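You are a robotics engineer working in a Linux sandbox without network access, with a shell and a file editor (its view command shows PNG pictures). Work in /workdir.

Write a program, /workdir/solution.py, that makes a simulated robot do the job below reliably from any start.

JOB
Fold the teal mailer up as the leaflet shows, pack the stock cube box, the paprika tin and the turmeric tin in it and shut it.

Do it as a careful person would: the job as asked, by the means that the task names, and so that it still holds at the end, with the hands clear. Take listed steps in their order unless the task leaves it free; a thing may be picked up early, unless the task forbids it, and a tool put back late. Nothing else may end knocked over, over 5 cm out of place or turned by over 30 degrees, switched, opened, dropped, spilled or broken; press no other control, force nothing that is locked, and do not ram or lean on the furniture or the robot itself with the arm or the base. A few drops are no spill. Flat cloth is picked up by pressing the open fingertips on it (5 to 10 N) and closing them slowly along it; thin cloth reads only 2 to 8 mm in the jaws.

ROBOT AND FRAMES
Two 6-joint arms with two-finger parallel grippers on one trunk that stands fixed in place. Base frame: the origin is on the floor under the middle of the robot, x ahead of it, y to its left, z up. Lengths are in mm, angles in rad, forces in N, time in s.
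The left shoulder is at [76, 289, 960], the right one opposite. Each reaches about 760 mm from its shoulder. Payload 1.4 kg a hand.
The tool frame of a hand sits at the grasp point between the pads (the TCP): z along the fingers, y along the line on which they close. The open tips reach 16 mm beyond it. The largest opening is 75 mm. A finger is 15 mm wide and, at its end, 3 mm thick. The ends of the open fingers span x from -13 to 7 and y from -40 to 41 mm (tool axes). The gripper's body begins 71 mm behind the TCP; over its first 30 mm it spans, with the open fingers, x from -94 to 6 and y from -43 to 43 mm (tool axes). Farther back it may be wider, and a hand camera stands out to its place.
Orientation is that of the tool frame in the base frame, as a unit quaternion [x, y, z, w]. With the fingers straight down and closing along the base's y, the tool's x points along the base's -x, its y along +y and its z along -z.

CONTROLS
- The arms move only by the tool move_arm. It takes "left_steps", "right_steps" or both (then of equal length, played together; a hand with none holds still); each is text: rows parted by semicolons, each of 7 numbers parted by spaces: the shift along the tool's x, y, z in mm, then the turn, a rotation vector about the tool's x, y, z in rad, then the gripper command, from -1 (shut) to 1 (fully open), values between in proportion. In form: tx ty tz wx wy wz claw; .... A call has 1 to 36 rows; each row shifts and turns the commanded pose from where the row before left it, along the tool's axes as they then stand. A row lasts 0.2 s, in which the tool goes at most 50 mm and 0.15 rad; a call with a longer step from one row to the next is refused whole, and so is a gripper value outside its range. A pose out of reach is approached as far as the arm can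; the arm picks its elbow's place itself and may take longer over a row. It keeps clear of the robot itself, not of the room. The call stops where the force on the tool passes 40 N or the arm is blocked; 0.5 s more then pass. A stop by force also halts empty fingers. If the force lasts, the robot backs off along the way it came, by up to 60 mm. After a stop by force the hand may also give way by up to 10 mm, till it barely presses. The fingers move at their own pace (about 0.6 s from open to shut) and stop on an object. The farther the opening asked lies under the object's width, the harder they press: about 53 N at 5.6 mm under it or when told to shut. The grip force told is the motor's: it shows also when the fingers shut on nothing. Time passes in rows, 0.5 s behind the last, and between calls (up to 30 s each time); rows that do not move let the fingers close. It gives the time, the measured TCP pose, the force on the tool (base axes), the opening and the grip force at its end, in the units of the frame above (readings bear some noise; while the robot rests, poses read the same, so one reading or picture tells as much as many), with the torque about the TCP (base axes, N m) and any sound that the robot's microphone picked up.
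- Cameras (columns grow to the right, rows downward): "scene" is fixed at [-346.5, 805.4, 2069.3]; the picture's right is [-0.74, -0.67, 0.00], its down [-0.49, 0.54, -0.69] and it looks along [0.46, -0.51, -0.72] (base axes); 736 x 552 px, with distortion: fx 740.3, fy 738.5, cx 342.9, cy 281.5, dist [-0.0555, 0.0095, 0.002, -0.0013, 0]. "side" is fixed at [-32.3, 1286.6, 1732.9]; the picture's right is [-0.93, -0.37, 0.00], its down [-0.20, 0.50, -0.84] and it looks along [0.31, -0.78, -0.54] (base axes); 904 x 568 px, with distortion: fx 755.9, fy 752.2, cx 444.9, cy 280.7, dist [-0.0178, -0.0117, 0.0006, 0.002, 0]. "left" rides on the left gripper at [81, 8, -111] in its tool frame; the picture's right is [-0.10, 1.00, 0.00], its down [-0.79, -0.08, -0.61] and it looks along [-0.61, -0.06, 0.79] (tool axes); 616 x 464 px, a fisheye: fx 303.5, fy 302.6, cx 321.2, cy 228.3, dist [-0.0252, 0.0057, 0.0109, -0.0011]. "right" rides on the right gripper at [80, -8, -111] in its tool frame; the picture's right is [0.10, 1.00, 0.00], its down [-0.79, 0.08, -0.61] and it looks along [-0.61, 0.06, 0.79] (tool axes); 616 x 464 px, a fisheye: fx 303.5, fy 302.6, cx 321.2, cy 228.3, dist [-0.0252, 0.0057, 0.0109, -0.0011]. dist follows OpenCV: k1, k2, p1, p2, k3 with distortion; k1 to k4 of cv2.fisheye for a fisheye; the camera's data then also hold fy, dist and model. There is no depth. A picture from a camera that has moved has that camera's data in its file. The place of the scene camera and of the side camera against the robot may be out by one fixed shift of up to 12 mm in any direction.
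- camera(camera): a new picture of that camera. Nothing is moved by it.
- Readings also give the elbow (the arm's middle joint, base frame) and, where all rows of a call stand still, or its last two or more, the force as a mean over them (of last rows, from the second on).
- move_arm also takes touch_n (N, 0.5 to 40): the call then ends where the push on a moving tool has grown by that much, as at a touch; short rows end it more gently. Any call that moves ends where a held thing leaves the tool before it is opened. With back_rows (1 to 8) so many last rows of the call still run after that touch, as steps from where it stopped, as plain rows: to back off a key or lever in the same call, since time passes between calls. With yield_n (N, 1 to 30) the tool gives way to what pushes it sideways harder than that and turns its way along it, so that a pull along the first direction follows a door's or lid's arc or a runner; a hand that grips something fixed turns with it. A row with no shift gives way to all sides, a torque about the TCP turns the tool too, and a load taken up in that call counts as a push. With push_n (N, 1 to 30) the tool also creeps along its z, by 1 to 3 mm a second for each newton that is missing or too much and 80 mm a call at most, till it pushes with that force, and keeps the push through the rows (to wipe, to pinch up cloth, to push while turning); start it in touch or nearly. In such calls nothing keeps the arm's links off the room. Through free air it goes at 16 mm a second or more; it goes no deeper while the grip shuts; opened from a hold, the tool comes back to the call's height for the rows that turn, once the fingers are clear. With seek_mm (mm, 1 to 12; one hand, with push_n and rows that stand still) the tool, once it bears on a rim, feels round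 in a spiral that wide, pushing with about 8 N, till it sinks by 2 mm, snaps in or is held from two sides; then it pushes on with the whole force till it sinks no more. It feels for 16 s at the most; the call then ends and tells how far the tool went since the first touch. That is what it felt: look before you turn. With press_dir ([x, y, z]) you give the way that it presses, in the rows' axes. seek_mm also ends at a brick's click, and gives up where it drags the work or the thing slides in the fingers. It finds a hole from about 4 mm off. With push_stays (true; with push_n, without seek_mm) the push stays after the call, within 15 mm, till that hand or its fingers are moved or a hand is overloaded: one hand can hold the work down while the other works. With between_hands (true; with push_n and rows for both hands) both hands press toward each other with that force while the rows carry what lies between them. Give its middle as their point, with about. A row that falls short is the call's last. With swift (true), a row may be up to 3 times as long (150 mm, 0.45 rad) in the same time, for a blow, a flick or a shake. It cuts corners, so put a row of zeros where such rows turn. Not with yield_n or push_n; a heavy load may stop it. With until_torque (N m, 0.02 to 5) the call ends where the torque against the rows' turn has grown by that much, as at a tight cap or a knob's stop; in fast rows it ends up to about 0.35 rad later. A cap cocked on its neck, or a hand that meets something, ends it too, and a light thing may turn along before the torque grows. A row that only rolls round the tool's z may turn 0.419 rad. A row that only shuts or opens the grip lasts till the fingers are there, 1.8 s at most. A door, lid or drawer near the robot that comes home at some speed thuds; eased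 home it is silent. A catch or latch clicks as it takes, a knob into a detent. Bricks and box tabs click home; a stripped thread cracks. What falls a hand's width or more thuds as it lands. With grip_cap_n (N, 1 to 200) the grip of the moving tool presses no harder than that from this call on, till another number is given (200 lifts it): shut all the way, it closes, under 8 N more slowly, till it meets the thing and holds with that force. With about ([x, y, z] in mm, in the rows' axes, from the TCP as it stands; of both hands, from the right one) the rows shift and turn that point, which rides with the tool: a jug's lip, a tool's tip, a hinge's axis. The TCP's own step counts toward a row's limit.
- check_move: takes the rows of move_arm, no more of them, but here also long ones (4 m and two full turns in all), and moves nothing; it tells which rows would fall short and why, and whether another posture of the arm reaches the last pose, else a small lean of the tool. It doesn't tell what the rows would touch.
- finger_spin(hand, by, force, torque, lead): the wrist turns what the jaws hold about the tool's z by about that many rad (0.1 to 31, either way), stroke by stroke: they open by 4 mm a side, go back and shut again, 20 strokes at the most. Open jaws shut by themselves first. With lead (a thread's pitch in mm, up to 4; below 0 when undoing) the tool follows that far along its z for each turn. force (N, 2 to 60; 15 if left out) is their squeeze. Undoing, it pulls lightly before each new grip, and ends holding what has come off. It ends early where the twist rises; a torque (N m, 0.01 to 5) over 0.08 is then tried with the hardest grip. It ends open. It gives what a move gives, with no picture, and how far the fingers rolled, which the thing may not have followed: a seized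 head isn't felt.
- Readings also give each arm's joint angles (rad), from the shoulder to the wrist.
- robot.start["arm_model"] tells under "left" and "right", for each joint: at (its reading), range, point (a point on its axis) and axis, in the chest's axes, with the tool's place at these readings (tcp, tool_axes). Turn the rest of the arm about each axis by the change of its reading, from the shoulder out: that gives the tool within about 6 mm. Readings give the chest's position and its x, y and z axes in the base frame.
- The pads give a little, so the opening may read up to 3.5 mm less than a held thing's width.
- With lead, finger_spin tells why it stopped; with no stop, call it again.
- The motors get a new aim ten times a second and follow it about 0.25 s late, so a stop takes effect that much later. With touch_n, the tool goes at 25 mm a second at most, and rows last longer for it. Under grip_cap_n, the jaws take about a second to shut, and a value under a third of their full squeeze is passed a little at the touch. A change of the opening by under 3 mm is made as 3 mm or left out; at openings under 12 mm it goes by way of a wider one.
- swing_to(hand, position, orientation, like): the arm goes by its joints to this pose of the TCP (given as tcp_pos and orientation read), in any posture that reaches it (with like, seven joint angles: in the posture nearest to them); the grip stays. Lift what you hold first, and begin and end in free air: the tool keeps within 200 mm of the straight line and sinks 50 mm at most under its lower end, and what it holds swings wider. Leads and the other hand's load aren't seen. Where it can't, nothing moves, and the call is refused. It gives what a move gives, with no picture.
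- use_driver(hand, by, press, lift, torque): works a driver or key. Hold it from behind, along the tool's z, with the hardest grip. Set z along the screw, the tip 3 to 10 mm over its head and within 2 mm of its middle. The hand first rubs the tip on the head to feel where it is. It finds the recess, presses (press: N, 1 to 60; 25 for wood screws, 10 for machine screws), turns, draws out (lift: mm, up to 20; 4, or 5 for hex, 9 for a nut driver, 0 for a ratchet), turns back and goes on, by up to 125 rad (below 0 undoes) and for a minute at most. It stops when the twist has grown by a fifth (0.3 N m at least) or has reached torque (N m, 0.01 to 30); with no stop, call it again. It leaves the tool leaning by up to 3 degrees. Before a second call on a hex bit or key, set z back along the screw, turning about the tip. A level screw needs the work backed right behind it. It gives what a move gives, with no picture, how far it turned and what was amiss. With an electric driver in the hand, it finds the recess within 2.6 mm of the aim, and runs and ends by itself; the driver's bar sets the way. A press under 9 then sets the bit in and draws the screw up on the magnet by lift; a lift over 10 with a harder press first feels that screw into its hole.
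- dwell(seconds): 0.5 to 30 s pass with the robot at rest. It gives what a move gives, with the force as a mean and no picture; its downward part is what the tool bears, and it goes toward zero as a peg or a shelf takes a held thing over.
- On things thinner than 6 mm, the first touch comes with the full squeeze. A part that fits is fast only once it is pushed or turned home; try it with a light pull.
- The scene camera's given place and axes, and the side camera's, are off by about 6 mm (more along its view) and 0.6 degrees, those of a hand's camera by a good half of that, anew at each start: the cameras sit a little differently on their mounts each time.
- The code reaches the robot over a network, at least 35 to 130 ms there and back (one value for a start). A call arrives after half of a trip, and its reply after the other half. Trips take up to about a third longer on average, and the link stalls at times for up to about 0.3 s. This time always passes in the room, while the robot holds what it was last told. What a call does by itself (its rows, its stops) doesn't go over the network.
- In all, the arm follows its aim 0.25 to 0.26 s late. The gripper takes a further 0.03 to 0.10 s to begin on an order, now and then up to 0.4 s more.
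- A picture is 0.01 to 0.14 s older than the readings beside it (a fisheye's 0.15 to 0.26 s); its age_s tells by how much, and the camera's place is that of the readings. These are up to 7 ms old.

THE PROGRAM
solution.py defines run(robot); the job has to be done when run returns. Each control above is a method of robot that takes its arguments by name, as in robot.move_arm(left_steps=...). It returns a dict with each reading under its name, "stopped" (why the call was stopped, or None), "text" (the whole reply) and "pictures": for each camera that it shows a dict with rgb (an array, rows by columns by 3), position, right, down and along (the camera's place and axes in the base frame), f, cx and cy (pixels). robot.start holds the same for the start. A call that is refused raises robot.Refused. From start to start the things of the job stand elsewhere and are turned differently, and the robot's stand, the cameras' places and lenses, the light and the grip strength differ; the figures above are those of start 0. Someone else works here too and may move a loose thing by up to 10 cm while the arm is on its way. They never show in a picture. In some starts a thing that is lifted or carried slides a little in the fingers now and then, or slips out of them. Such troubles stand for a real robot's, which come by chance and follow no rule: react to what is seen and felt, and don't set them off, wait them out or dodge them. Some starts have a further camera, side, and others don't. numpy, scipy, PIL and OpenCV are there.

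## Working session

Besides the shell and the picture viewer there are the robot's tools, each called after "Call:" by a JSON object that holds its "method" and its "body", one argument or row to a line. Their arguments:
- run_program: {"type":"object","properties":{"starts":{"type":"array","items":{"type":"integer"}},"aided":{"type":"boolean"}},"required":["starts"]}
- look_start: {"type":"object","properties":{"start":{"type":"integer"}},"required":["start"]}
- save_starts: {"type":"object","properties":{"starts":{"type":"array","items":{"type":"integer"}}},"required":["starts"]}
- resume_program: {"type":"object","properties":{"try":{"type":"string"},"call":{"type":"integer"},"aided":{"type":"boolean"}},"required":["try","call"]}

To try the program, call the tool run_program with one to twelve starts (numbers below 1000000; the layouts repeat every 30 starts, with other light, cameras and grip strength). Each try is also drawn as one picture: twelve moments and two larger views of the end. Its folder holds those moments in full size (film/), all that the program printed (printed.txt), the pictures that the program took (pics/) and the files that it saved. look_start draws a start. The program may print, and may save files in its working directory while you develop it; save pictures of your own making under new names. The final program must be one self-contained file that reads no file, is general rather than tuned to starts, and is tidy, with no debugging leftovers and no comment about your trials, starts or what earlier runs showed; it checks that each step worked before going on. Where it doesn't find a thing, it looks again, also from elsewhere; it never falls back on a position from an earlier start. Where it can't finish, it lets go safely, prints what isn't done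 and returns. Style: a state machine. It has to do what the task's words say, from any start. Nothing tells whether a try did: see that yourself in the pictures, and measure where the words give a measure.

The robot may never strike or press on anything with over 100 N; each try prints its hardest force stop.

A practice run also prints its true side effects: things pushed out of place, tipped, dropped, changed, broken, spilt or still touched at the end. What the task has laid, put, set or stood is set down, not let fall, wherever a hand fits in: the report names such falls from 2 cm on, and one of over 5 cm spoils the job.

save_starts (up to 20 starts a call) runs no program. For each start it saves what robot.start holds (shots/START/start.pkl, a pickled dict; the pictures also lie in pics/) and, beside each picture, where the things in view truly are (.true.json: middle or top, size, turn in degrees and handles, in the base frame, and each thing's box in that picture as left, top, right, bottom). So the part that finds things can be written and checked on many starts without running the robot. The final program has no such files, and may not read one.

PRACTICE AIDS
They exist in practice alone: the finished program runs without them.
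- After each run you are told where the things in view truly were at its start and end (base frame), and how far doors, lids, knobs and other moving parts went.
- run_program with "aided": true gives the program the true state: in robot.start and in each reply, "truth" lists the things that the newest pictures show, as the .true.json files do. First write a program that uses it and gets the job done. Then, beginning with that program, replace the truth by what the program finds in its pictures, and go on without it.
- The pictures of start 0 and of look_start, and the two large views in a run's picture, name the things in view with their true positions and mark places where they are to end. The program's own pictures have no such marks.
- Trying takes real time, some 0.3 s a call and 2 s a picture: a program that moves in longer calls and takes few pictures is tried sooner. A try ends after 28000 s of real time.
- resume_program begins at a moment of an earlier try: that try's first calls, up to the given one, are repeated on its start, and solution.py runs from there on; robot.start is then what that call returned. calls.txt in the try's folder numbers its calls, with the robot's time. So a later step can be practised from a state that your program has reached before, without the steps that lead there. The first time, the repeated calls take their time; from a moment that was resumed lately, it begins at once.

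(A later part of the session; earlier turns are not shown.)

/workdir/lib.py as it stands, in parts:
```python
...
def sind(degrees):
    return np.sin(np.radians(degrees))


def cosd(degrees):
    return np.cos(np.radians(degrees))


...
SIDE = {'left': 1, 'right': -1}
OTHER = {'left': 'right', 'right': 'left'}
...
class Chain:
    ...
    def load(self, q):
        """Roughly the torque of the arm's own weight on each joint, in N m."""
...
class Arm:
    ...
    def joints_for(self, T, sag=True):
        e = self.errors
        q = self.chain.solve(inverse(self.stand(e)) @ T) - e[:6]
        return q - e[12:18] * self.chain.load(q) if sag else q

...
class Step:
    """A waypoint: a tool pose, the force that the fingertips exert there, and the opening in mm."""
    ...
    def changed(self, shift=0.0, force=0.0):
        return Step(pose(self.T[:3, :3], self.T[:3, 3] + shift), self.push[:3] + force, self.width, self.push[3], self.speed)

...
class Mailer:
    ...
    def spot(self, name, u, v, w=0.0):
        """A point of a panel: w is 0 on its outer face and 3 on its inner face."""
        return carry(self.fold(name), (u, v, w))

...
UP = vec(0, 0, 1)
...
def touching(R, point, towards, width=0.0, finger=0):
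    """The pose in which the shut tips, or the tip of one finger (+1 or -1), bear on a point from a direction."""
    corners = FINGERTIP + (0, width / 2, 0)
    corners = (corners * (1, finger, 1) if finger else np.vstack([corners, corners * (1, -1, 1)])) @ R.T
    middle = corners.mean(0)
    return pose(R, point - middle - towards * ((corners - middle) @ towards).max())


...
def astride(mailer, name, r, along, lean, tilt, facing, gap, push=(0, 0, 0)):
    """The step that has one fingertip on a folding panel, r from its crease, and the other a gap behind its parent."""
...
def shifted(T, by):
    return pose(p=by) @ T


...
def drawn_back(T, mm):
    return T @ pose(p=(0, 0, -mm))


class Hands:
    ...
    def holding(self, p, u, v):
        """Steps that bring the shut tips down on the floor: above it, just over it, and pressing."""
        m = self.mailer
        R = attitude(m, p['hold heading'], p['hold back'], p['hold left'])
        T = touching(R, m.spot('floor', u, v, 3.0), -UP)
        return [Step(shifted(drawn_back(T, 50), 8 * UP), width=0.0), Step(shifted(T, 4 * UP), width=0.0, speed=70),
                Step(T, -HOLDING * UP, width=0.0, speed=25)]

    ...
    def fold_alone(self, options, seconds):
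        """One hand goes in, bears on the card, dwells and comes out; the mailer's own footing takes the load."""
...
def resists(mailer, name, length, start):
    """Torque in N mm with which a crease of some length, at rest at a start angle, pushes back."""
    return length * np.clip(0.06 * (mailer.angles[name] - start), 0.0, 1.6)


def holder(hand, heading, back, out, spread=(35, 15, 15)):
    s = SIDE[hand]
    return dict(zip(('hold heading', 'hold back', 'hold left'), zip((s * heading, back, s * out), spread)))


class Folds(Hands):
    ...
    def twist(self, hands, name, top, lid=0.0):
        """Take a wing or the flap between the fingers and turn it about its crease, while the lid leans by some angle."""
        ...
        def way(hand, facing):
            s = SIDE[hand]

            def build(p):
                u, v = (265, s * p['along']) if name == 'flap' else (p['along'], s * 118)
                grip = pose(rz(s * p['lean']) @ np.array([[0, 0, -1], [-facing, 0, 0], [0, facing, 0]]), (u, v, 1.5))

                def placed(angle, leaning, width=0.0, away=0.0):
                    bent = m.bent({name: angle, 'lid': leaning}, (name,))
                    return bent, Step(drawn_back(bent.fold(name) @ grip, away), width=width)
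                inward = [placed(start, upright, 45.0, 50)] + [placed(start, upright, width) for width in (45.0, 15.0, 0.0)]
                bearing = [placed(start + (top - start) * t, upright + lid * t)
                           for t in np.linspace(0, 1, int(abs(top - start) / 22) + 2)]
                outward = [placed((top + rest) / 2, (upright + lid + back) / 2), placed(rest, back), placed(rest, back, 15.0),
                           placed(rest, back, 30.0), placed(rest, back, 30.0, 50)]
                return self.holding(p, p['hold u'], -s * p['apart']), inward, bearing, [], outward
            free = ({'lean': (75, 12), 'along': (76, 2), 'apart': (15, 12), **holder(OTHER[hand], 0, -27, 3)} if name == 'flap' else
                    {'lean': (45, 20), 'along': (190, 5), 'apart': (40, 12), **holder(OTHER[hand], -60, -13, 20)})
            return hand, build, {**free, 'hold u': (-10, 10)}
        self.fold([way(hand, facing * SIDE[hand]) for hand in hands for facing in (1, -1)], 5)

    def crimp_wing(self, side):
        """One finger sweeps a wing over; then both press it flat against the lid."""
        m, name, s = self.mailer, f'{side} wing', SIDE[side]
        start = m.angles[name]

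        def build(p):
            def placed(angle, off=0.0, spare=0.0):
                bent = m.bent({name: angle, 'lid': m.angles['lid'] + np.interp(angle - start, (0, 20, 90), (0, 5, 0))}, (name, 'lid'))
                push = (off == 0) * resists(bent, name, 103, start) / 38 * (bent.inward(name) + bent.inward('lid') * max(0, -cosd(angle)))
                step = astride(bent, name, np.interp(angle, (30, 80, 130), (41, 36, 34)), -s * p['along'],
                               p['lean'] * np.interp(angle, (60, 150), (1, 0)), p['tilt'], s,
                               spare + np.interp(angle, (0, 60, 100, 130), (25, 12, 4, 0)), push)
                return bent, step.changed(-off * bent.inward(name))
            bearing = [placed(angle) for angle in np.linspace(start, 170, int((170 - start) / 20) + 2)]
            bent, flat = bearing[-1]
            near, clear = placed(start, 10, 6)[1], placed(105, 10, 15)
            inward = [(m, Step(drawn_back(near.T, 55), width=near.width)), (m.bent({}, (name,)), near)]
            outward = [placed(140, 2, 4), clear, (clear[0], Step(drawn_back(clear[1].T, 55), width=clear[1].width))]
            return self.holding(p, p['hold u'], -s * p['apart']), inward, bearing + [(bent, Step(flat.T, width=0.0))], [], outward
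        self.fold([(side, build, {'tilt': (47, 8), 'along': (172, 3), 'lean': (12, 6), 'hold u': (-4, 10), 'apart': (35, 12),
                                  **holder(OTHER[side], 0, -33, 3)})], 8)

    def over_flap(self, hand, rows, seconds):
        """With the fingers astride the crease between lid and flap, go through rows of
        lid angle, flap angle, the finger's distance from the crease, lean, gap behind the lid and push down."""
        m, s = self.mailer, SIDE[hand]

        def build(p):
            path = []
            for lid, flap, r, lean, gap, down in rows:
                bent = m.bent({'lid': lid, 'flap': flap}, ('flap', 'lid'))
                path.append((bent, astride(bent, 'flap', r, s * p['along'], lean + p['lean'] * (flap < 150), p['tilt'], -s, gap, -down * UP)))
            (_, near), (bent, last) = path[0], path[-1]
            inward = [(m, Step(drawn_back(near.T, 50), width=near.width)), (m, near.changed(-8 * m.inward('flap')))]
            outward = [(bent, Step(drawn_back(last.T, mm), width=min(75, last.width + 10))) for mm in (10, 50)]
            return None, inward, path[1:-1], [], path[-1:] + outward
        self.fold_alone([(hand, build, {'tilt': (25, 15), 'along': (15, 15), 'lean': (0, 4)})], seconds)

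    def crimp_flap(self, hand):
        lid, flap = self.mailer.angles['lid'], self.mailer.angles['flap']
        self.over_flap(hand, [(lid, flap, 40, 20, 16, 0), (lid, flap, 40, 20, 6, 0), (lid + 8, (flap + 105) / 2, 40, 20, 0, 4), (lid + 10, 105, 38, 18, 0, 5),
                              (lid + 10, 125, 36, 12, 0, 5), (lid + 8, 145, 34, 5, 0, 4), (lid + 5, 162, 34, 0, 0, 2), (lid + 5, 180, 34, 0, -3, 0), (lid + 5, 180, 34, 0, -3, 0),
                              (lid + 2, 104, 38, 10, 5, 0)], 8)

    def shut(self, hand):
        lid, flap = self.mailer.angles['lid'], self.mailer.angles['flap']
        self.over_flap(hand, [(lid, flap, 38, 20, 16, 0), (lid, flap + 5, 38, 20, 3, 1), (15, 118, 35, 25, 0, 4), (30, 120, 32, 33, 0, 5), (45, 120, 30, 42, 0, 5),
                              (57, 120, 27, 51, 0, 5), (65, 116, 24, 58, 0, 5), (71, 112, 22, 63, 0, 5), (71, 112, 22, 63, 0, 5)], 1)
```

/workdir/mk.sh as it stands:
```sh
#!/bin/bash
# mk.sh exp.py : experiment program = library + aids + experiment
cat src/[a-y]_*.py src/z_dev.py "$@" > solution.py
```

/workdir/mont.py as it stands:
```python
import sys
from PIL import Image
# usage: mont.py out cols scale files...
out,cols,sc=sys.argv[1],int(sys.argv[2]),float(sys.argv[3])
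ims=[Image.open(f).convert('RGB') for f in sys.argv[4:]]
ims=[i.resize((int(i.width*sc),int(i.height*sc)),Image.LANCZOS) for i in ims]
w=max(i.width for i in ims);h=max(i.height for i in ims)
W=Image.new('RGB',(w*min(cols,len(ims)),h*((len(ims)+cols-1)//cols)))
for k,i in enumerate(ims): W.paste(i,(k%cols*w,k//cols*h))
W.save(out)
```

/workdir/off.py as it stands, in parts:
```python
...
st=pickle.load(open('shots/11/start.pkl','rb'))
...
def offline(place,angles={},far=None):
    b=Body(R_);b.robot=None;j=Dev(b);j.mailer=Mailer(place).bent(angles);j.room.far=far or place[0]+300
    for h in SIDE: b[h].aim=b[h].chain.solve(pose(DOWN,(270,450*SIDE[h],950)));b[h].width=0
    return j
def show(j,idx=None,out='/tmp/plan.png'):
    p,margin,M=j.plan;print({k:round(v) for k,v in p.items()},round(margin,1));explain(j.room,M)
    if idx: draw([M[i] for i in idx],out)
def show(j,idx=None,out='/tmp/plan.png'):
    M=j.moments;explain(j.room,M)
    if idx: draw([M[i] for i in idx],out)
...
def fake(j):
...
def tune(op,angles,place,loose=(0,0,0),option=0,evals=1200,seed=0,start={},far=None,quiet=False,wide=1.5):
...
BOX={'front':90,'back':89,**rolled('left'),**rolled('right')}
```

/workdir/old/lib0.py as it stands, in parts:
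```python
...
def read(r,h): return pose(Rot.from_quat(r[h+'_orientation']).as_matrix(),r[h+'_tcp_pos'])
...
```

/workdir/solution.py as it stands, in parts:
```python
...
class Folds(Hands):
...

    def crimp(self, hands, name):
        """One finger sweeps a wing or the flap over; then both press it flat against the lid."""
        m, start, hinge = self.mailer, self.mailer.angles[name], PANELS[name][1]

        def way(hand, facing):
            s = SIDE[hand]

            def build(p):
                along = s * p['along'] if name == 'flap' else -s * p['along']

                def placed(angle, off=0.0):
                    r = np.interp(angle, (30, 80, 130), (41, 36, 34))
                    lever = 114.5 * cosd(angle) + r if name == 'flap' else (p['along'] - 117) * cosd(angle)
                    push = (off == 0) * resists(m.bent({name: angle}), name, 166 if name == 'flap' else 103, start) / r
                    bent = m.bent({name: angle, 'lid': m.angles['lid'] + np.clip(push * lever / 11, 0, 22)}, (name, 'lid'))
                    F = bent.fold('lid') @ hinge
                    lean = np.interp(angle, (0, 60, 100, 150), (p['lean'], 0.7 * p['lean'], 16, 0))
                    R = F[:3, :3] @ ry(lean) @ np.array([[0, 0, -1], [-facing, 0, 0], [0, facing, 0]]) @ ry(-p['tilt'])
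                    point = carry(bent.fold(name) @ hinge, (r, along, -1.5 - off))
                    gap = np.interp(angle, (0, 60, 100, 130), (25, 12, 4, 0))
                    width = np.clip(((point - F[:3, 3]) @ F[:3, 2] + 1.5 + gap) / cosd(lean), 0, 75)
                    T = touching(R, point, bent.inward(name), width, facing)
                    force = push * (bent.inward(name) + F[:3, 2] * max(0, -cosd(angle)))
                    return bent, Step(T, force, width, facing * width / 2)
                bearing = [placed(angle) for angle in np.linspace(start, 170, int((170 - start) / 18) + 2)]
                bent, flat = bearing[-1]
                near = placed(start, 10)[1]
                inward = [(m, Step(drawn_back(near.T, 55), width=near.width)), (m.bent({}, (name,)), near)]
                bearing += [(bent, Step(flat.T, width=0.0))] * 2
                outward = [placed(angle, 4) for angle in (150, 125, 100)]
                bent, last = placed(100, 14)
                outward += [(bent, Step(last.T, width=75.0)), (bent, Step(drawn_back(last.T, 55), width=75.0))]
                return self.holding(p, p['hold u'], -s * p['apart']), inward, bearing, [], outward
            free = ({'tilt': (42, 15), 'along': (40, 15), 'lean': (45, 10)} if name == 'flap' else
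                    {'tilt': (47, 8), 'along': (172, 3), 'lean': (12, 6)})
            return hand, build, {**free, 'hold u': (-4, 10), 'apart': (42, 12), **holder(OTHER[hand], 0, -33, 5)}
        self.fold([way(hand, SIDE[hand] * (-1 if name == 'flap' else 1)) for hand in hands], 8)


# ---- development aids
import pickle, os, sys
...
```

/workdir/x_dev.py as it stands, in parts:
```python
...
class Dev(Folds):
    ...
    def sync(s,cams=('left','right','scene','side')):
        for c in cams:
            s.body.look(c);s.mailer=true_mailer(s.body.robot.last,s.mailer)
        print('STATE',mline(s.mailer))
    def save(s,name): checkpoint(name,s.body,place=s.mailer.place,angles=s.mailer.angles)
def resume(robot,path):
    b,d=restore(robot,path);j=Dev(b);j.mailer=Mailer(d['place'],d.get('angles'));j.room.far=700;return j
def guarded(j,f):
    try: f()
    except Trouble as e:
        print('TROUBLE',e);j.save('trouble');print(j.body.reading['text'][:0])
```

```bash
cd /workdir && cat > /tmp/t.py <<'E'
exec(open('off.py').read())
d=pickle.load(open('runs/076_start11/ck_wr.pkl','rb'))
j=offline(d['place'],d['angles'],700);fake(j)
for h in SIDE: j.body[h].__dict__.update(d['arms'][h])
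j.twist(['left'],'flap',130,-20);show(j,[1,6,10],'/tmp/plan0.png')
j.crimp_wing('left');show(j)
j.crimp_flap('left');show(j,[2,5,8])
j.shut('left');show(j,[1,4,8],'/tmp/plan2.png')
E
python3 /tmp/t.py 2>&1 | cut -c1-150 | awk '!/^ +[0-9]+ [rl]:card=[3-7]$/'; python3 mont.py /tmp/a.png 2 0.7 /tmp/plan0.png /tmp/plan.png /tmp/plan2.png
```

```text
   plan left -9.4 lean=78 along=77 apart=14 hold heading=1 hold back=-31 hold left=-2 hold u=-2
Traceback (most recent call last):
  File "/tmp/t.py", line 5, in <module>
    j.twist(['left'],'flap',130,-20);show(j,[1,6,10],'/tmp/plan0.png')
    ~~~~~~~^^^^^^^^^^^^^^^^^^^^^^^^^
  File "<string>", line 1406, in twist
  File "<string>", line 1000, in fold
  File "<string>", line 1070, in enter
  File "<string>", line 895, in go
  File "<string>", line 443, in move
Trouble: the left hand cannot reach [454.  89. 947.]Traceback (most recent call last):
  File "/workdir/mont.py", line 5, in <module>
    ims=[Image.open(f).convert('RGB') for f in sys.argv[4:]]
         ~~~~~~~~~~^^^
    fp = builtins.open(filename, "rb")
FileNotFoundError: [Errno 2] No such file or directory: '/tmp/plan0.png'
```

View /tmp/a.png

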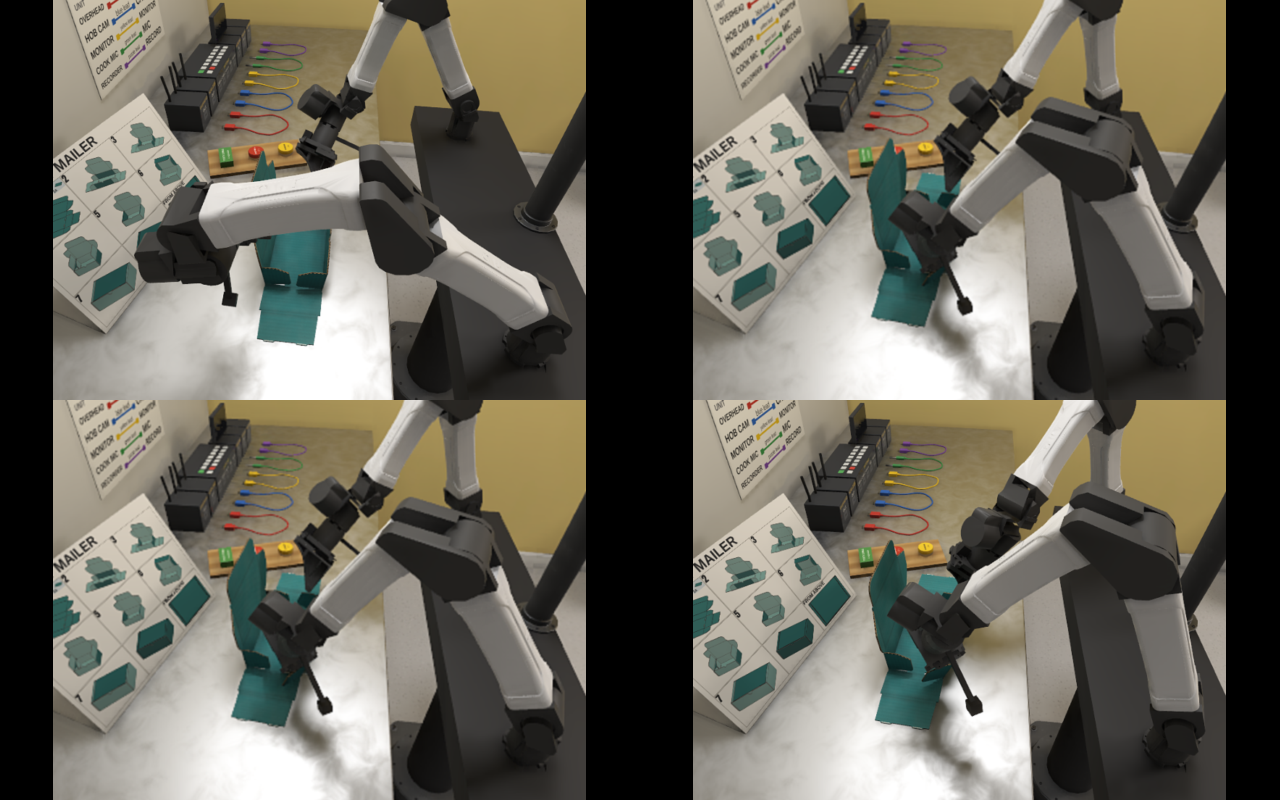

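```bash
cd /workdir && cat > /tmp/t.py <<'E'
exec(open('off.py').read())
k=int(sys.argv[1])
def Q(j,hand):
    print(np.degrees([j.body[hand].joints_for(st[hand].T) for m,st in j.moments])[::3])
if k==0:
    for y in (-50,0,50):
        j=tune(lambda j:j.twist(['left'],'flap',130,-20),BOX,(410,y,0),(15,0,15),option=0,evals=700)
    Q(j,'left')
    tune(lambda j:j.shut('left'),{**BOX,'flap':103,'left wing':103,'right wing':103},(410,0,0),(0,0,0),evals=500)
else:
    for y in (-50,0,50):
        j=tune(lambda j:j.twist(['left'],'flap',130,-20),BOX,(410,y,0),(15,0,15),option=1,evals=700)
    Q(j,'left')
    tune(lambda j:j.crimp_flap('left'),{**BOX,'flap':75,'lid':-6},(410,0,0),(0,0,0),evals=500)
E
export OMP_NUM_THREADS=1 OPENBLAS_NUM_THREADS=1; python3 /tmp/t.py 0 > /tmp/o0 & python3 /tmp/t.py 1 > /tmp/o1; wait; cat /tmp/o0 /tmp/o1
```

```text
left [432. -50. -11.] cost 22.9 margin -2.5 {'lean': 61, 'along': 79, 'apart': 10, 'hold heading': 2, 'hold back': -29, 'hold left': -11, 'hold u': -4}
     l:card=-2@10 l:joint=-2@10
left [427.   0.  -4.] cost 40.0 margin -4.4 {'lean': 73, 'along': 81, 'apart': -4, 'hold heading': 43, 'hold back': -21, 'hold left': -17, 'hold u': -11}
     r:card=7@1 l:card=-4@10 l:joint=-4@10
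left [452.  50.   2.] cost 49.0 margin -5.2 {'lean': 74, 'along': 78, 'apart': 25, 'hold heading': 3, 'hold back': -25, 'hold left': -4, 'hold u': -11}
     l:card=-5@10 l:joint=-5@10
[[ -6.5  52.5  70.8  72.5  16.7  74.6]
 [ -0.3  47.3  83.3  44.2  16.1  96.4]
 [ -0.2  41.  102.   -3.5  17.2  95. ]
 [ -0.3  52.8 108.3 -71.7  17.9  89.9]
 [ -0.2  43.  113.1 -45.6  17.8  92.4]
 [ -6.8  39.1 114.6 -32.2  11.8  81. ]]
left [410.   0.   0.] cost 0.3 margin 14.6 {'tilt': 48, 'along': 12, 'lean': -4}
     
left [420. -50.   2.] cost 13.0 margin 1.0 {'lean': 90, 'along': 83, 'apart': 14, 'hold heading': -1, 'hold back': -34, 'hold left': 1, 'hold u': 3}
     l:card=1@10 l:joint=10@10
left [439.   0.   5.] cost 21.5 margin -2.6 {'lean': 89, 'along': 79, 'apart': 24, 'hold heading': 1, 'hold back': -24, 'hold left': -3, 'hold u': -12}
     l:joint=5@10 l:card=-3@10
left [443.  50.  10.] cost 43.1 margin -5.1 {'lean': 89, 'along': 74, 'apart': 9, 'hold heading': -4, 'hold back': -23, 'hold left': -8, 'hold u': -12}
     l:joint=-5@10 r:card=9@1 l:card=-4@10
[[ -6.6  28.6 119.2 -41.2   3.4 -15.6]
 [  0.5  31.5 119.  -55.1  10.4  -4.3]
 [  1.4  29.7 128.8 -64.7  11.9 -39.4]
 [  1.9  44.6 131.4 -86.1  12.8 -90.6]
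 [  2.3  34.4 136.1 -78.8  13.2 -68.8]
 [ -6.   32.6 138.  -76.1   4.8 -71.7]]
left [410.   0.   0.] cost 2.4 margin 10.9 {'tilt': 54, 'along': 18, 'lean': -10}
     
```

```bash
cd /workdir && cat > /tmp/t.py <<'E'
exec(open('off.py').read())
k=int(sys.argv[1])
W={**BOX,'left wing':103,'right wing':103}
for A in (BOX,W):
  for top,lid in ((112,-25),(125,-40)):
    for y in (0,):
        j=tune(lambda j:j.twist(['left'],'flap',top,lid),A,(410,y,0),(10,10,5),option=k,evals=600,start={'lean':60,'along':74})
E
export OMP_NUM_THREADS=1 OPENBLAS_NUM_THREADS=1; python3 /tmp/t.py 0 > /tmp/o0 & python3 /tmp/t.py 1 > /tmp/o1; wait; cat /tmp/o0 /tmp/o1
```

```text
left [419.   2.  -3.] cost 0.8 margin 12.2 {'lean': 41, 'along': 76, 'apart': 22, 'hold heading': 1, 'hold back': -30, 'hold left': -1, 'hold u': -2}
     
left [416.  -2.   1.] cost 1.2 margin 9.7 {'lean': 39, 'along': 74, 'apart': 24, 'hold heading': 1, 'hold back': -32, 'hold left': -2, 'hold u': 1}
     l:card=10@10
left [411.  -2.   3.] cost 8.1 margin 2.5 {'lean': 45, 'along': 77, 'apart': 12, 'hold heading': 1, 'hold back': -26, 'hold left': -2, 'hold u': -10}
     l:card=2@10 l:joint=8@10
left [400.  -5.   1.] cost 9.5 margin 3.4 {'lean': 50, 'along': 78, 'apart': -11, 'hold heading': -1, 'hold back': -21, 'hold left': -12, 'hold u': -15}
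     r:card=8@1 l:card=3@10
left [419.  -6.  -7.] cost 4.5 margin 9.7 {'lean': 50, 'along': 72, 'apart': 29, 'hold heading': 75, 'hold back': -3, 'hold left': -18, 'hold u': -20}
     l:joint=10@10
left [416.   0.   1.] cost 0.8 margin 10.7 {'lean': 63, 'along': 74, 'apart': 13, 'hold heading': 1, 'hold back': -27, 'hold left': -2, 'hold u': -8}
     
left [407.  -6.  -1.] cost 15.0 margin 1.8 {'lean': 82, 'along': 79, 'apart': 26, 'hold heading': 56, 'hold back': -12, 'hold left': -16, 'hold u': -14}
     r:card=6@1 l:card=2@10
left [415.   4.   3.] cost 9.8 margin 3.5 {'lean': 84, 'along': 80, 'apart': -2, 'hold heading': 2, 'hold back': -30, 'hold left': -7, 'hold u': -6}
     l:card=3@10
```

```bash
cd /workdir && python3 - <<'E'
s=open('src/h_folds.py').read()
s=s.replace("{'lean': (75, 12), 'along': (76, 2), 'apart': (15, 12), **holder(OTHER[hand], 0, -27, 3)}","{'lean': (42, 10), 'along': (70, 4), 'apart': (22, 12), **holder(OTHER[hand], 0, -31, 2)}")
s=s.replace("return hand, build, {**free, 'hold u': (-10, 10)}","return hand, build, {**free, 'hold u': (-3, 10)}")
s=s.replace("{'tilt': (25, 15), 'along': (15, 15), 'lean': (0, 4)}","{'tilt': (40, 12), 'along': (15, 15), 'lean': (-4, 4)}")
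open('src/h_folds.py','w').write(s)
E
cat src/[a-y]_*.py > lib.py
cat > /tmp/t.py <<'E'
exec(open('off.py').read())
d=pickle.load(open('runs/076_start11/ck_wr.pkl','rb'))
j=offline(d['place'],d['angles'],700);fake(j)
for h in SIDE: j.body[h].__dict__.update(d['arms'][h])
j.twist(['left'],'flap',118,-30);show(j,[1,6,10],'/tmp/plan0.png')
j.crimp_flap('left');show(j,[2,5,8])
j.crimp_wing('left');show(j)
j.shut('left');show(j,[1,4,8],'/tmp/plan2.png')
E
python3 /tmp/t.py 2>&1 | cut -c1-150 | awk '!/^ +[0-9]+ [rl]:card=[3-7]$/'; python3 mont.py /tmp/a.png 2 0.7 /tmp/plan0.png /tmp/plan.png /tmp/plan2.png
```

```text
   plan left 6.6 lean=49 along=70 apart=17 hold heading=1 hold back=-27 hold left=-1 hold u=-8
   10 l:joint=7 l:card=7
   plan left 2.8 tilt=63 along=12 lean=-10
   0 l:joint=5
   plan left 6.2 tilt=47 along=168 lean=3 hold u=-6 apart=17 hold heading=5 hold back=-29 hold left=-5
   0 l:joint=6
   3 r:card=8
   plan left 12.3 tilt=59 along=4 lean=-6
```

View /tmp/a.png

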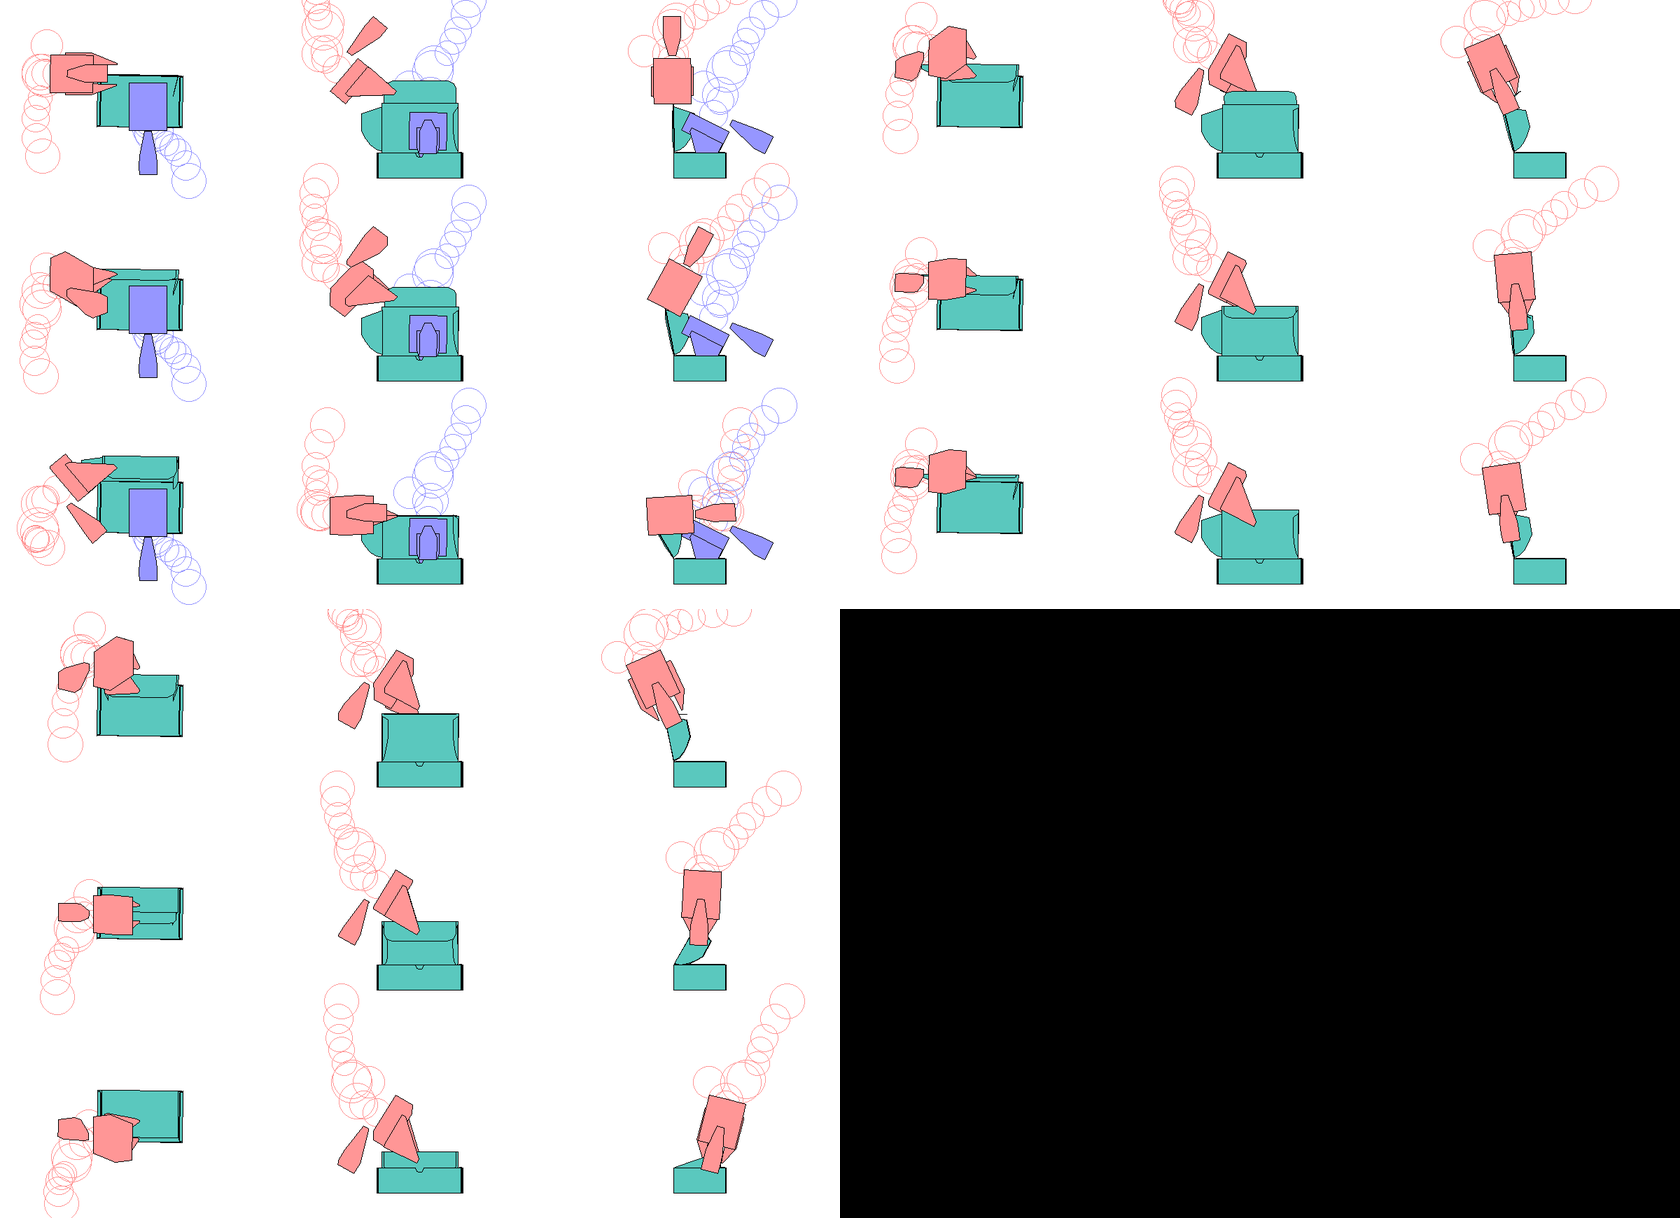

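```bash
cd /workdir && cat > e.py <<'E'
def run(robot):
    j=resume(robot,'076_start11/ck_wr.pkl');j.slow=False
    def f():
        j.twist(['left'],'flap',118,-30);j.sync();j.save('twist')
        j.crimp_flap('left');j.sync();j.save('flap')
        j.crimp_wing('left');j.sync();j.save('wl')
    guarded(j,f)
E
./mk.sh x_dev.py e.py
```

```text
(no output)
```

Call:
{"method": "resume_program", "body": {
  "try": "076_start11",
  "call": 495,
  "aided": true
}}

```text
start 11: the program ran to its end; ended at 1053 s after 57 calls; force stops 0; side effects: kit box is still touched; kit box lid is still touched; kit box left dust is still touched; kit box front is still touched; picture: runs/077_start11/film.png
truly, at the start (base frame, mm): teal mailer middle [364.0, 84.0, 741.0], turned -96.0 degrees; stock cube box middle [683.0, -249.0, 762.0], turned -71.0 degrees; teal mailer inside top [368.0, 84.0, 743.0], turned -96.0 degrees; paprika tin middle [603.0, -277.0, 762.0], turned -71.0 degrees; turmeric tin middle [523.0, -305.0, 762.0], turned -71.0 degrees; teal mailer front wall middle [277.0, 93.0, 741.0], turned to 0.0 degrees (shut 90.0, open 0.0); teal mailer right front ear middle [265.0, -27.0, 741.0], turned to -0.0 degrees (shut 90.0, open 0.0); teal mailer right outer wall middle [351.0, -43.0, 741.0], turned to -0.0 degrees (shut 90.0, open 0.0); teal mailer right wall top middle [347.0, -75.0, 741.0], turned to 0.0 degrees (shut 90.0, open 0.0); teal mailer right inner wall middle [344.0, -107.0, 741.0], turned to 0.0 degrees (shut 90.0, open 0.0); teal mailer left front ear middle [290.0, 214.0, 741.0], turned to -0.0 degrees (shut 90.0, open 0.0); teal mailer back wall middle [452.0, 75.0, 741.0], turned to -0.0 degrees (shut 90.0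, open 0.0); teal mailer right back ear middle [437.0, -45.0, 741.0], turned to 0.0 degrees (shut 90.0, open 0.0); teal mailer left outer wall middle [377.0, 211.0, 741.0], turned to -0.0 degrees (shut 90.0, open 0.0); teal mailer left wall top middle [381.0, 243.0, 741.0], turned to 0.0 degrees (shut 90.0, open 0.0); teal mailer left back ear middle [463.0, 195.0, 741.0], turned to 0.0 degrees (shut 90.0, open 0.0)
truly, at the end (base frame, mm): teal mailer middle [351.0, 13.0, 741.0], turned -85.0 degrees; stock cube box middle [683.0, -249.0, 762.0], turned -71.0 degrees; teal mailer inside top [355.0, 13.0, 743.0], turned -85.0 degrees; paprika tin middle [603.0, -277.0, 762.0], turned -71.0 degrees; turmeric tin middle [523.0, -305.0, 762.0], turned -71.0 degrees; teal mailer left lid wing middle [387.0, 87.0, 858.0], turned to 137.0 degrees (shut 90.0, open 0.0); teal mailer front wall middle [292.0, 8.0, 770.0], turned to 89.6 degrees (shut 90.0, open 0.0); teal mailer right inner wall middle [359.0, -78.0, 772.0], turned to 98.4 degrees (shut 90.0, open 0.0); teal mailer back wall middle [410.0, 18.0, 771.0], turned to 90.4 degrees (shut 90.0, open 0.0); teal mailer right front ear middle [326.0, -85.0, 769.0], turned to 89.5 degrees (shut 90.0, open 0.0); teal mailer lid middle [408.0, 17.0, 857.0], turned to 1.5 degrees (shut 90.0, open 0.0); teal mailer left wall top middle [343.0, 108.0, 800.0], turned to 85.0 degrees (shut 90.0, open 0.0); teal mailer right outer wall middle [359.0, -85.0, 771.0], turned to 89.6 degrees (shut 90.0, open 0.0); teal mailer right wall top middle [359.0, -82.0, 800.0], turned to 80.8 degrees (shut 90.0, open 0.0); teal mailer left back ear middle [376.0, 110.0, 769.0], turned to 89.5 degrees (shut 90.0, open 0.0); teal mailer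 tuck flap middle [382.0, 15.0, 923.0], turned to 68.0 degrees (shut 90.0, open 0.0)
truly, parts that move: teal mailer front wall turns from 90 (shut) to 0 (open) degrees: 0 at the start, 0 to 90.8 on the way, 89.6 at the end; teal mailer right front ear turns from 90 (shut) to 0 (open) degrees: -0 at the start, -0 to 89.5 on the way, 89.5 at the end; teal mailer right outer wall turns from 90 (shut) to 0 (open) degrees: -0 at the start, -0 to 89.6 on the way, 89.6 at the end; teal mailer right wall top turns from 90 (shut) to 0 (open) degrees: 0 at the start, 0 to 81.1 on the way, 80.8 at the end; teal mailer right inner wall turns from 90 (shut) to 0 (open) degrees: 0 at the start, 0 to 98.4 on the way, 98.4 at the end; teal mailer left front ear turns from 90 (shut) to 0 (open) degrees: -0 at the start, -0 to 89.5 on the way, 89.5 at the end; teal mailer back wall turns from 90 (shut) to 0 (open) degrees: -0 at the start, -0 to 91.3 on the way, 90.4 at the end; teal mailer right back ear turns from 90 (shut) to 0 (open) degrees: 0 at the start, 0 to 89.5 on the way, 89.5 at the end
  plan left 6.6 lean=49 along=70 apart=17 hold heading=1 hold back=-27 hold left=-1 hold u=-8 M(392,12,-1) F=91 B=90 eLF=90 eLB=90 oL=90 tL=85 tR=81 iL=94 iR=98 wR=103 
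  1.0 lag[0 -1 3] P[0 0 0] H18 s1 eRB=90 oR=90 lid=-2 wL=-3 
  2.0 lag[7 -1 1] P[0 0 0] H15 s1 B=89 flap=12 
  2.3 lag[8 0 1] P[1 0 0] H14 s1 B=88 flap=17 
  3.0 lag[6 0 -1] P[2 0 0] H16 s1 M(393,12,-1) B=87 lid=-4 flap=31 
  3.8 lag[4 -1 -1] P[2 0 -0] H16 s1 B=86 lid=-8 flap=48 
  4.8 lag[4 1 -2] P[2 0 -1] H13 s1 M(394,13,-1) B=85 lid=-12 flap=69 
  5.8 lag[4 2 -3] P[3 0 -1] H15 s2 M(394,13,-2) F=90 B=84 lid=-15 flap=90 
  6.7 lag[3 0 -5] P[3 0 -1] H16 s1 lid=-20 flap=108 
  7.0 lag[3 1 -7] P[3 0 -2] H15 s1 lid=-21 flap=114 
  7.0 lag[2 -1 -6] P[3 0 -2] H15 s1 flap=115 
  7.0 lag[2 -1 -7] P[3 0 -3] H15 s1 
  7.0 lag[2 -1 -6] P[2 0 -3] H16 s1 
  7.0 lag[2 -1 -6] P[2 0 -3] H12 s1 B=85 flap=116 
  held M(395,13,-2) lid=-22 
STATE (395.1,12.5,-1.8) F=90 B=89 lid=-10 flap=68 eLF=90 eRF=90 eLB=90 eRB=90 oL=90 oR=90 tL=85 tR=81 iL=94 iR=98 wL=-3 wR=103
CHECKPOINT twist call 522
  plan left 4.8 tilt=61 along=14 lean=-10 B=89 lid=-10 flap=68 
  1.0 lag[3 3 1] P[0 0 0] H1 s0 w45/45 lid=-8 
  2.0 lag[-5 -2 3] P[0 0 -4] H1 s0 w42/42 B=91 lid=7 flap=76 
  3.0 lag[1 -4 12] P[0 0 -5] H0 s0 w39/39 M(355,13,4) flap=68 
  4.0 lag[10 0 18] P[-1 -1 -4] H0 s0 w31/32 M(352,13,742,5) lid=2 
  5.0 lag[9 3 7] P[-1 -1 -1] H0 s0 w22/22 M(352,13,5) 
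  6.0 lag[1 2 -4] P[-1 0 2] H0 s0 w14/13 
  7.0 lag[1 3 -8] P[-1 0 2] H1 s0 
  8.0 lag[0 2 -5] P[0 1 1] H1 s0 
  held 
STATE (351.9,12.7,4.8) F=90 B=91 lid=2 flap=68 eLF=90 eRF=90 eLB=90 eRB=90 oL=90 oR=90 tL=85 tR=81 iL=94 iR=98 wL=-3 wR=103
CHECKPOINT flap call 539
  plan left -1.9 tilt=45 along=169 lean=16 hold u=-5 apart=12 hold heading=29 hold back=-32 hold left=-10 eRF=90 
  1.0 lag[2 1 1] P[0 0 0] H17 s1 w24/24 M(351,13,5) 
  2.0 lag[3 3 1] P[-3 -1 -0] H16 s1 w34/34 wL=19 
  3.0 lag[3 0 2] P[-3 -2 -0] H15 s1 w43/43 wL=34 
  4.0 lag[-1 2 1] P[-2 -3 0] H15 s0 w47/47 wL=50 
  5.0 lag[-3 0 -0] P[-1 -3 0] H15 s1 w47/47 wL=69 
  6.0 lag[7 2 1] P[-1 -4 0] H14 s1 w43/43 wL=98 
  7.0 lag[4 4 -2] P[0 -3 0] H18 s0 w38/37 B=90 wL=117 
  8.0 lag[1 0 -1] P[0 -2 0] H14 s0 w27/28 wL=137 
TROUBLE the left hand cannot reach [391.  88. 862.]
CHECKPOINT trouble call 552
```

```bash
cd /workdir && python3 - <<'E'
s=open('src/h_folds.py').read()
a=s.index("    def crimp_wing(")
s=s[:a]+'''    def crimp(self, hands, name):
        """One finger sweeps a wing or the flap over; then both press it flat against the lid."""
        m, start, flap = self.mailer, self.mailer.angles[name], name == 'flap'

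        def way(hand):
            s = SIDE[hand]

            def build(p):
                def placed(angle, off=0.0, spare=0.0):
                    bent = m.bent({name: angle, 'lid': m.angles['lid'] + np.interp(angle - start, (0, 20, 90), (0, 4, 2))}, (name, 'lid'))
                    push = bent.inward(name) + bent.inward('lid') * (max(0, -cosd(angle)) - 0.35 * flap * sind(angle))
                    step = astride(bent, name, np.interp(angle, (30, 80, 130), (41, 38, 34)), s * p['along'],
                                   p['lean'] * np.interp(angle, (60, 150), (1, 0)), p['tilt'], -s if flap else s,
                                   spare + np.interp(angle, (0, 60, 100, 130), (25, 12, 5, 0)),
                                   (off == 0) * resists(bent, name, 166 if flap else 103, start) / 38 * push)
                    return bent, step.changed(-off * bent.inward(name))
                bearing = [placed(angle) for angle in np.linspace(start, 170, int((170 - start) / (14 if flap else 20)) + 2)]
                bent, flat = bearing[-1]
                near, clear = placed(start, 10, 6)[1], placed(105, 10, 15)
                inward = [(m, Step(drawn_back(near.T, 55), width=near.width)), (m.bent({}, (name,)), near)]
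                outward = [placed(140, 2, 4), clear, (clear[0], Step(drawn_back(clear[1].T, 55), width=clear[1].width))]
                return self.holding(p, p['hold u'], -s * p['apart']), inward, bearing + [(bent, Step(flat.T, width=0.0))], [], outward
            free = {'tilt': (50, 10), 'along': (25, 15)} if flap else {'tilt': (47, 8), 'along': (-172, 3)}
            return hand, build, {**free, 'lean': (10, 6), 'hold u': (-4, 10), 'apart': (35, 12), **holder(OTHER[hand], 0, -33, 3)}
        self.fold([way(hand) for hand in hands], 8)

    def shut(self, hand):
        """With the fingers astride the crease between lid and flap, bring the lid down and steer the flap in."""
        m, s = self.mailer, SIDE[hand]
        lid, flap = m.angles['lid'], m.angles['flap']

        def build(p):
            path = []
            for angle, fold, r, lean, gap, down in ((lid, flap, 38, 14, 14, 0), (lid + 3, flap + 8, 38, 14, 4, 2), (lid / 2 + 9, 118, 37, 17, 1, 4),
                                                    (18, 122, 35, 22, 0, 4), (32, 122, 32, 31, 0, 4), (45, 122, 30, 40, 0, 4),
                                                    (57, 120, 27, 49, 0, 4), (65, 116, 24, 56, 0, 4), (71, 112, 22, 62, 0, 4)):
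                bent = m.bent({'lid': angle, 'flap': fold}, ('flap', 'lid'))
                path.append((bent, astride(bent, 'flap', r, s * p['along'], lean, p['tilt'], -s, gap, -down * UP)))
            near = path[0][1].changed(-8 * m.inward('flap'))
            inward = [(m, Step(drawn_back(near.T, 50), width=near.width)), (m, near)]
            R = path[-1][1].T[:3, :3]
            for angle, d, down in ((73, 64, 4), (80, 70, 5), (86, 76, 6), (90, 80, 8), (90, 80, 14)):
                bent = m.bent({'lid': angle, 'flap': 103}, ('flap', 'lid'))
                T = touching(R, bent.spot('lid', 117 + d, s * p['along']), bent.inward('lid'), 70.0, s)
                path.append((bent, Step(T, -down * UP, 70.0, s * 35)))
            return None, inward, path, [], [(bent, Step(shifted(T, mm * UP), width=70.0)) for mm in (10, 60)]
        self.fold_alone([(hand, build, {'tilt': (30, 12), 'along': (5, 10)})], 4)
'''
open('src/h_folds.py','w').write(s)
E
cat src/[a-y]_*.py > lib.py
cat > /tmp/t.py <<'E'
exec(open('off.py').read())
d=pickle.load(open('runs/077_start11/ck_twist.pkl','rb'))
j=offline(d['place'],d['angles'],700);fake(j)
for h in SIDE: j.body[h].__dict__.update(d['arms'][h])
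j.crimp(['left'],'flap');show(j)
j.crimp(['left'],'left wing');show(j)
j.shut('left');show(j,[10,11,15],'/tmp/plan2.png')
E
python3 /tmp/t.py 2>&1 | cut -c1-150 | awk '!/^ +[0-9]+ [rl]:card=[3-7]$/'
cat > e.py <<'E'
def run(robot):
    j=resume(robot,'077_start11/ck_twist.pkl');j.slow=False
    def f():
        j.crimp(['left'],'flap');j.sync();j.save('flap')
        j.crimp(['left'],'left wing');j.sync();j.save('wl')
    guarded(j,f)
E
./mk.sh x_dev.py e.py
```

```text
   plan left 3.8 tilt=61 along=19 lean=7 hold u=-5 apart=26 hold heading=1 hold back=-33 hold left=1
   0 l:joint=4
   1 r:card=8
   2 r:card=8
   3 r:card=8
   4 r:card=8
   5 r:card=8
   6 r:card=8
   7 r:card=8
   8 r:card=8
   9 l:card=7 r:card=8
   10 l:card=4 r:card=8
   11 l:card=4 r:card=8
   12 r:card=8
   13 r:card=8 arms=8
   plan left 4.8 tilt=49 along=-171 lean=5 hold u=-5 apart=30 hold heading=4 hold back=-34 hold left=0
   11 l:card=5 r:card=5
   12 l:card=6 r:card=5
   plan left 14.1 tilt=56 along=-10
```

Call:
{"method": "resume_program", "body": {
  "try": "077_start11",
  "call": 522,
  "aided": true
}}

```text
start 11: the program ran to its end; ended at 1074 s after 46 calls; force stops 0; side effects: none; picture: runs/078_start11/film.png
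truly, at the start (base frame, mm): teal mailer middle [364.0, 84.0, 741.0], turned -96.0 degrees; stock cube box middle [683.0, -249.0, 762.0], turned -71.0 degrees; teal mailer inside top [368.0, 84.0, 743.0], turned -96.0 degrees; paprika tin middle [603.0, -277.0, 762.0], turned -71.0 degrees; turmeric tin middle [523.0, -305.0, 762.0], turned -71.0 degrees; teal mailer front wall middle [277.0, 93.0, 741.0], turned to 0.0 degrees (shut 90.0, open 0.0); teal mailer right front ear middle [265.0, -27.0, 741.0], turned to -0.0 degrees (shut 90.0, open 0.0); teal mailer right outer wall middle [351.0, -43.0, 741.0], turned to -0.0 degrees (shut 90.0, open 0.0); teal mailer right wall top middle [347.0, -75.0, 741.0], turned to 0.0 degrees (shut 90.0, open 0.0); teal mailer right inner wall middle [344.0, -107.0, 741.0], turned to 0.0 degrees (shut 90.0, open 0.0); teal mailer left front ear middle [290.0, 214.0, 741.0], turned to -0.0 degrees (shut 90.0, open 0.0); teal mailer back wall middle [452.0, 75.0, 741.0], turned to -0.0 degrees (shut 90.0, open 0.0); teal mailer right back ear middle [437.0, -45.0, 741.0], turned to 0.0 degrees (shut 90.0, open 0.0); teal mailer left outer wall middle [377.0, 211.0, 741.0], turned to -0.0 degrees (shut 90.0, open 0.0); teal mailer left wall top middle [381.0, 243.0, 741.0], turned to 0.0 degrees (shut 90.0, open 0.0); teal mailer left back ear middle [463.0, 195.0, 741.0], turned to 0.0 degrees (shut 90.0, open 0.0)
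truly, at the end (base frame, mm): teal mailer middle [396.0, 13.0, 741.0], turned -92.0 degrees; stock cube box middle [683.0, -249.0, 762.0], turned -71.0 degrees; teal mailer inside top [400.0, 13.0, 743.0], turned -92.0 degrees; paprika tin middle [603.0, -277.0, 762.0], turned -71.0 degrees; turmeric tin middle [523.0, -305.0, 762.0], turned -71.0 degrees; teal mailer front wall middle [337.0, 14.0, 770.0], turned to 90.4 degrees (shut 90.0, open 0.0); teal mailer left lid wing middle [434.0, 94.0, 857.0], turned to 102.9 degrees (shut 90.0, open 0.0); teal mailer right wall top middle [393.0, -82.0, 800.0], turned to 80.7 degrees (shut 90.0, open 0.0); teal mailer right inner wall middle [393.0, -79.0, 772.0], turned to 98.5 degrees (shut 90.0, open 0.0); teal mailer right outer wall middle [393.0, -86.0, 771.0], turned to 89.6 degrees (shut 90.0, open 0.0); teal mailer back wall middle [455.0, 11.0, 771.0], turned to 90.7 degrees (shut 90.0, open 0.0); teal mailer right lid wing middle [429.0, -71.0, 857.0], turned to 102.9 degrees (shut 90.0, open 0.0); teal mailer lid middle [453.0, 11.0, 857.0], turned to 1.1 degrees (shut 90.0, open 0.0); teal mailer left wall top middle [399.0, 108.0, 800.0], turned to 85.0 degrees (shut 90.0, open 0.0); teal mailer left inner wall middle [399.0, 104.0, 772.0], turned to 94.3 degrees (shut 90.0, open 0.0); teal mailer left outer wall middle [399.0, 111.0, 771.0], turned to 89.5 degrees (shut 90.0, open 0.0)
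truly, parts that move: teal mailer front wall turns from 90 (shut) to 0 (open) degrees: 0 at the start, 0 to 90.6 on the way, 90.4 at the end; teal mailer right front ear turns from 90 (shut) to 0 (open) degrees: -0 at the start, -0 to -0 on the way, -0 at the end; teal mailer right outer wall turns from 90 (shut) to 0 (open) degrees: -0 at the start, -0 to 89.6 on the way, 89.6 at the end; teal mailer right wall top turns from 90 (shut) to 0 (open) degrees: 0 at the start, 0 to 81 on the way, 80.7 at the end; teal mailer right inner wall turns from 90 (shut) to 0 (open) degrees: 0 at the start, 0 to 98.5 on the way, 98.5 at the end; teal mailer left front ear turns from 90 (shut) to 0 (open) degrees: -0 at the start, -0 to -0 on the way, -0 at the end; teal mailer back wall turns from 90 (shut) to 0 (open) degrees: -0 at the start, -0 to 91.3 on the way, 90.7 at the end; teal mailer right back ear turns from 90 (shut) to 0 (open) degrees: 0 at the start, 0 to 89.5 on the way, 89.5 at the end
  plan left 3.8 tilt=61 along=19 lean=7 hold u=-5 apart=26 hold heading=1 hold back=-33 hold left=1 M(395,13,-2) F=90 B=89 eRB=90 oR=90 tL=85 tR=81 iR=98 lid=-10 wL=-3 wR=103 flap=68 
  1.0 lag[1 1 2] P[0 0 0] H18 s1 w49/48 iL=94 lid=-9 
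  2.0 lag[-6 -3 5] P[0 0 -3] H16 s1 w49/47 B=91 flap=69 
  3.0 lag[-9 -2 1] P[1 0 -6] H15 s1 w46/45 lid=4 flap=71 
  4.0 lag[-8 -2 -4] P[0 0 -7] H14 s1 w41/40 
  5.0 lag[-5 8 -11] P[-1 -1 -8] H15 s1 w36/35 flap=70 
  5.4 lag[-1 -6 21] P[-1 0 -9] H14 s1 w32/32 lid=14 
  6.4 lag[1 -4 18] P[-1 0 -5] H16 s1 w25/26 lid=13 
  7.4 lag[2 0 10] P[-1 -1 -2] H14 s1 w19/20 lid=11 flap=71 
  8.4 lag[2 3 1] P[-1 -1 0] H15 s1 w13/13 lid=7 
  9.4 lag[4 2 -2] P[-2 0 1] H16 s1 w6/6 lid=5 
  10.0 lag[3 1 -1] P[-1 0 1] H14 s1 lid=3 flap=70 
  10.0 lag[1 1 -2] P[-1 0 1] H14 s1 
  held 
STATE (395.1,12.8,-1.7) F=90 B=91 lid=2 flap=68 eLF=90 eRF=90 eLB=90 eRB=90 oL=90 oR=90 tL=85 tR=81 iL=94 iR=98 wL=-3 wR=103
CHECKPOINT flap call 545
  plan left 5.4 tilt=48 along=-172 lean=7 hold u=1 apart=21 hold heading=0 hold back=-39 hold left=0 lid=2 flap=68 
  1.0 lag[2 2 2] P[0 0 0] H18 s1 w24/23 oL=90 
  2.0 lag[2 3 2] P[-3 -1 -0] H15 s2 w34/33 lid=5 wL=18 
  3.0 lag[3 4 3] P[-3 -2 0] H14 s1 w41/42 lid=7 wL=36 
  4.0 lag[1 2 2] P[-2 -2 0] H15 s1 w47/46 lid=6 wL=56 
  5.0 lag[3 3 1] P[-1 -3 1] H15 s1 w47/48 lid=3 wL=81 
  6.0 lag[6 5 -1] P[0 -3 1] H14 s1 w44/45 wL=101 
  7.0 lag[3 0 -1] P[0 -2 0] H16 s1 w39/38 wL=114 
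  8.0 lag[1 -2 -0] P[0 -2 0] H15 s1 w27/28 wL=136 
  9.0 lag[0 -3 -0] P[0 -1 0] H15 s1 w18/19 M(396,13,-2) wL=154 
  10.0 lag[2 -3 1] P[-1 0 0] H15 s0 w7/9 wL=172 
  11.0 lag[2 -3 1] P[0 0 0] H15 s0 lid=4 
  held 
STATE (396.0,12.7,-1.8) F=90 B=91 lid=1 flap=68 eLF=90 eRF=90 eLB=90 eRB=90 oL=90 oR=90 tL=85 tR=81 iL=94 iR=98 wL=103 wR=103
CHECKPOINT wl call 568
```

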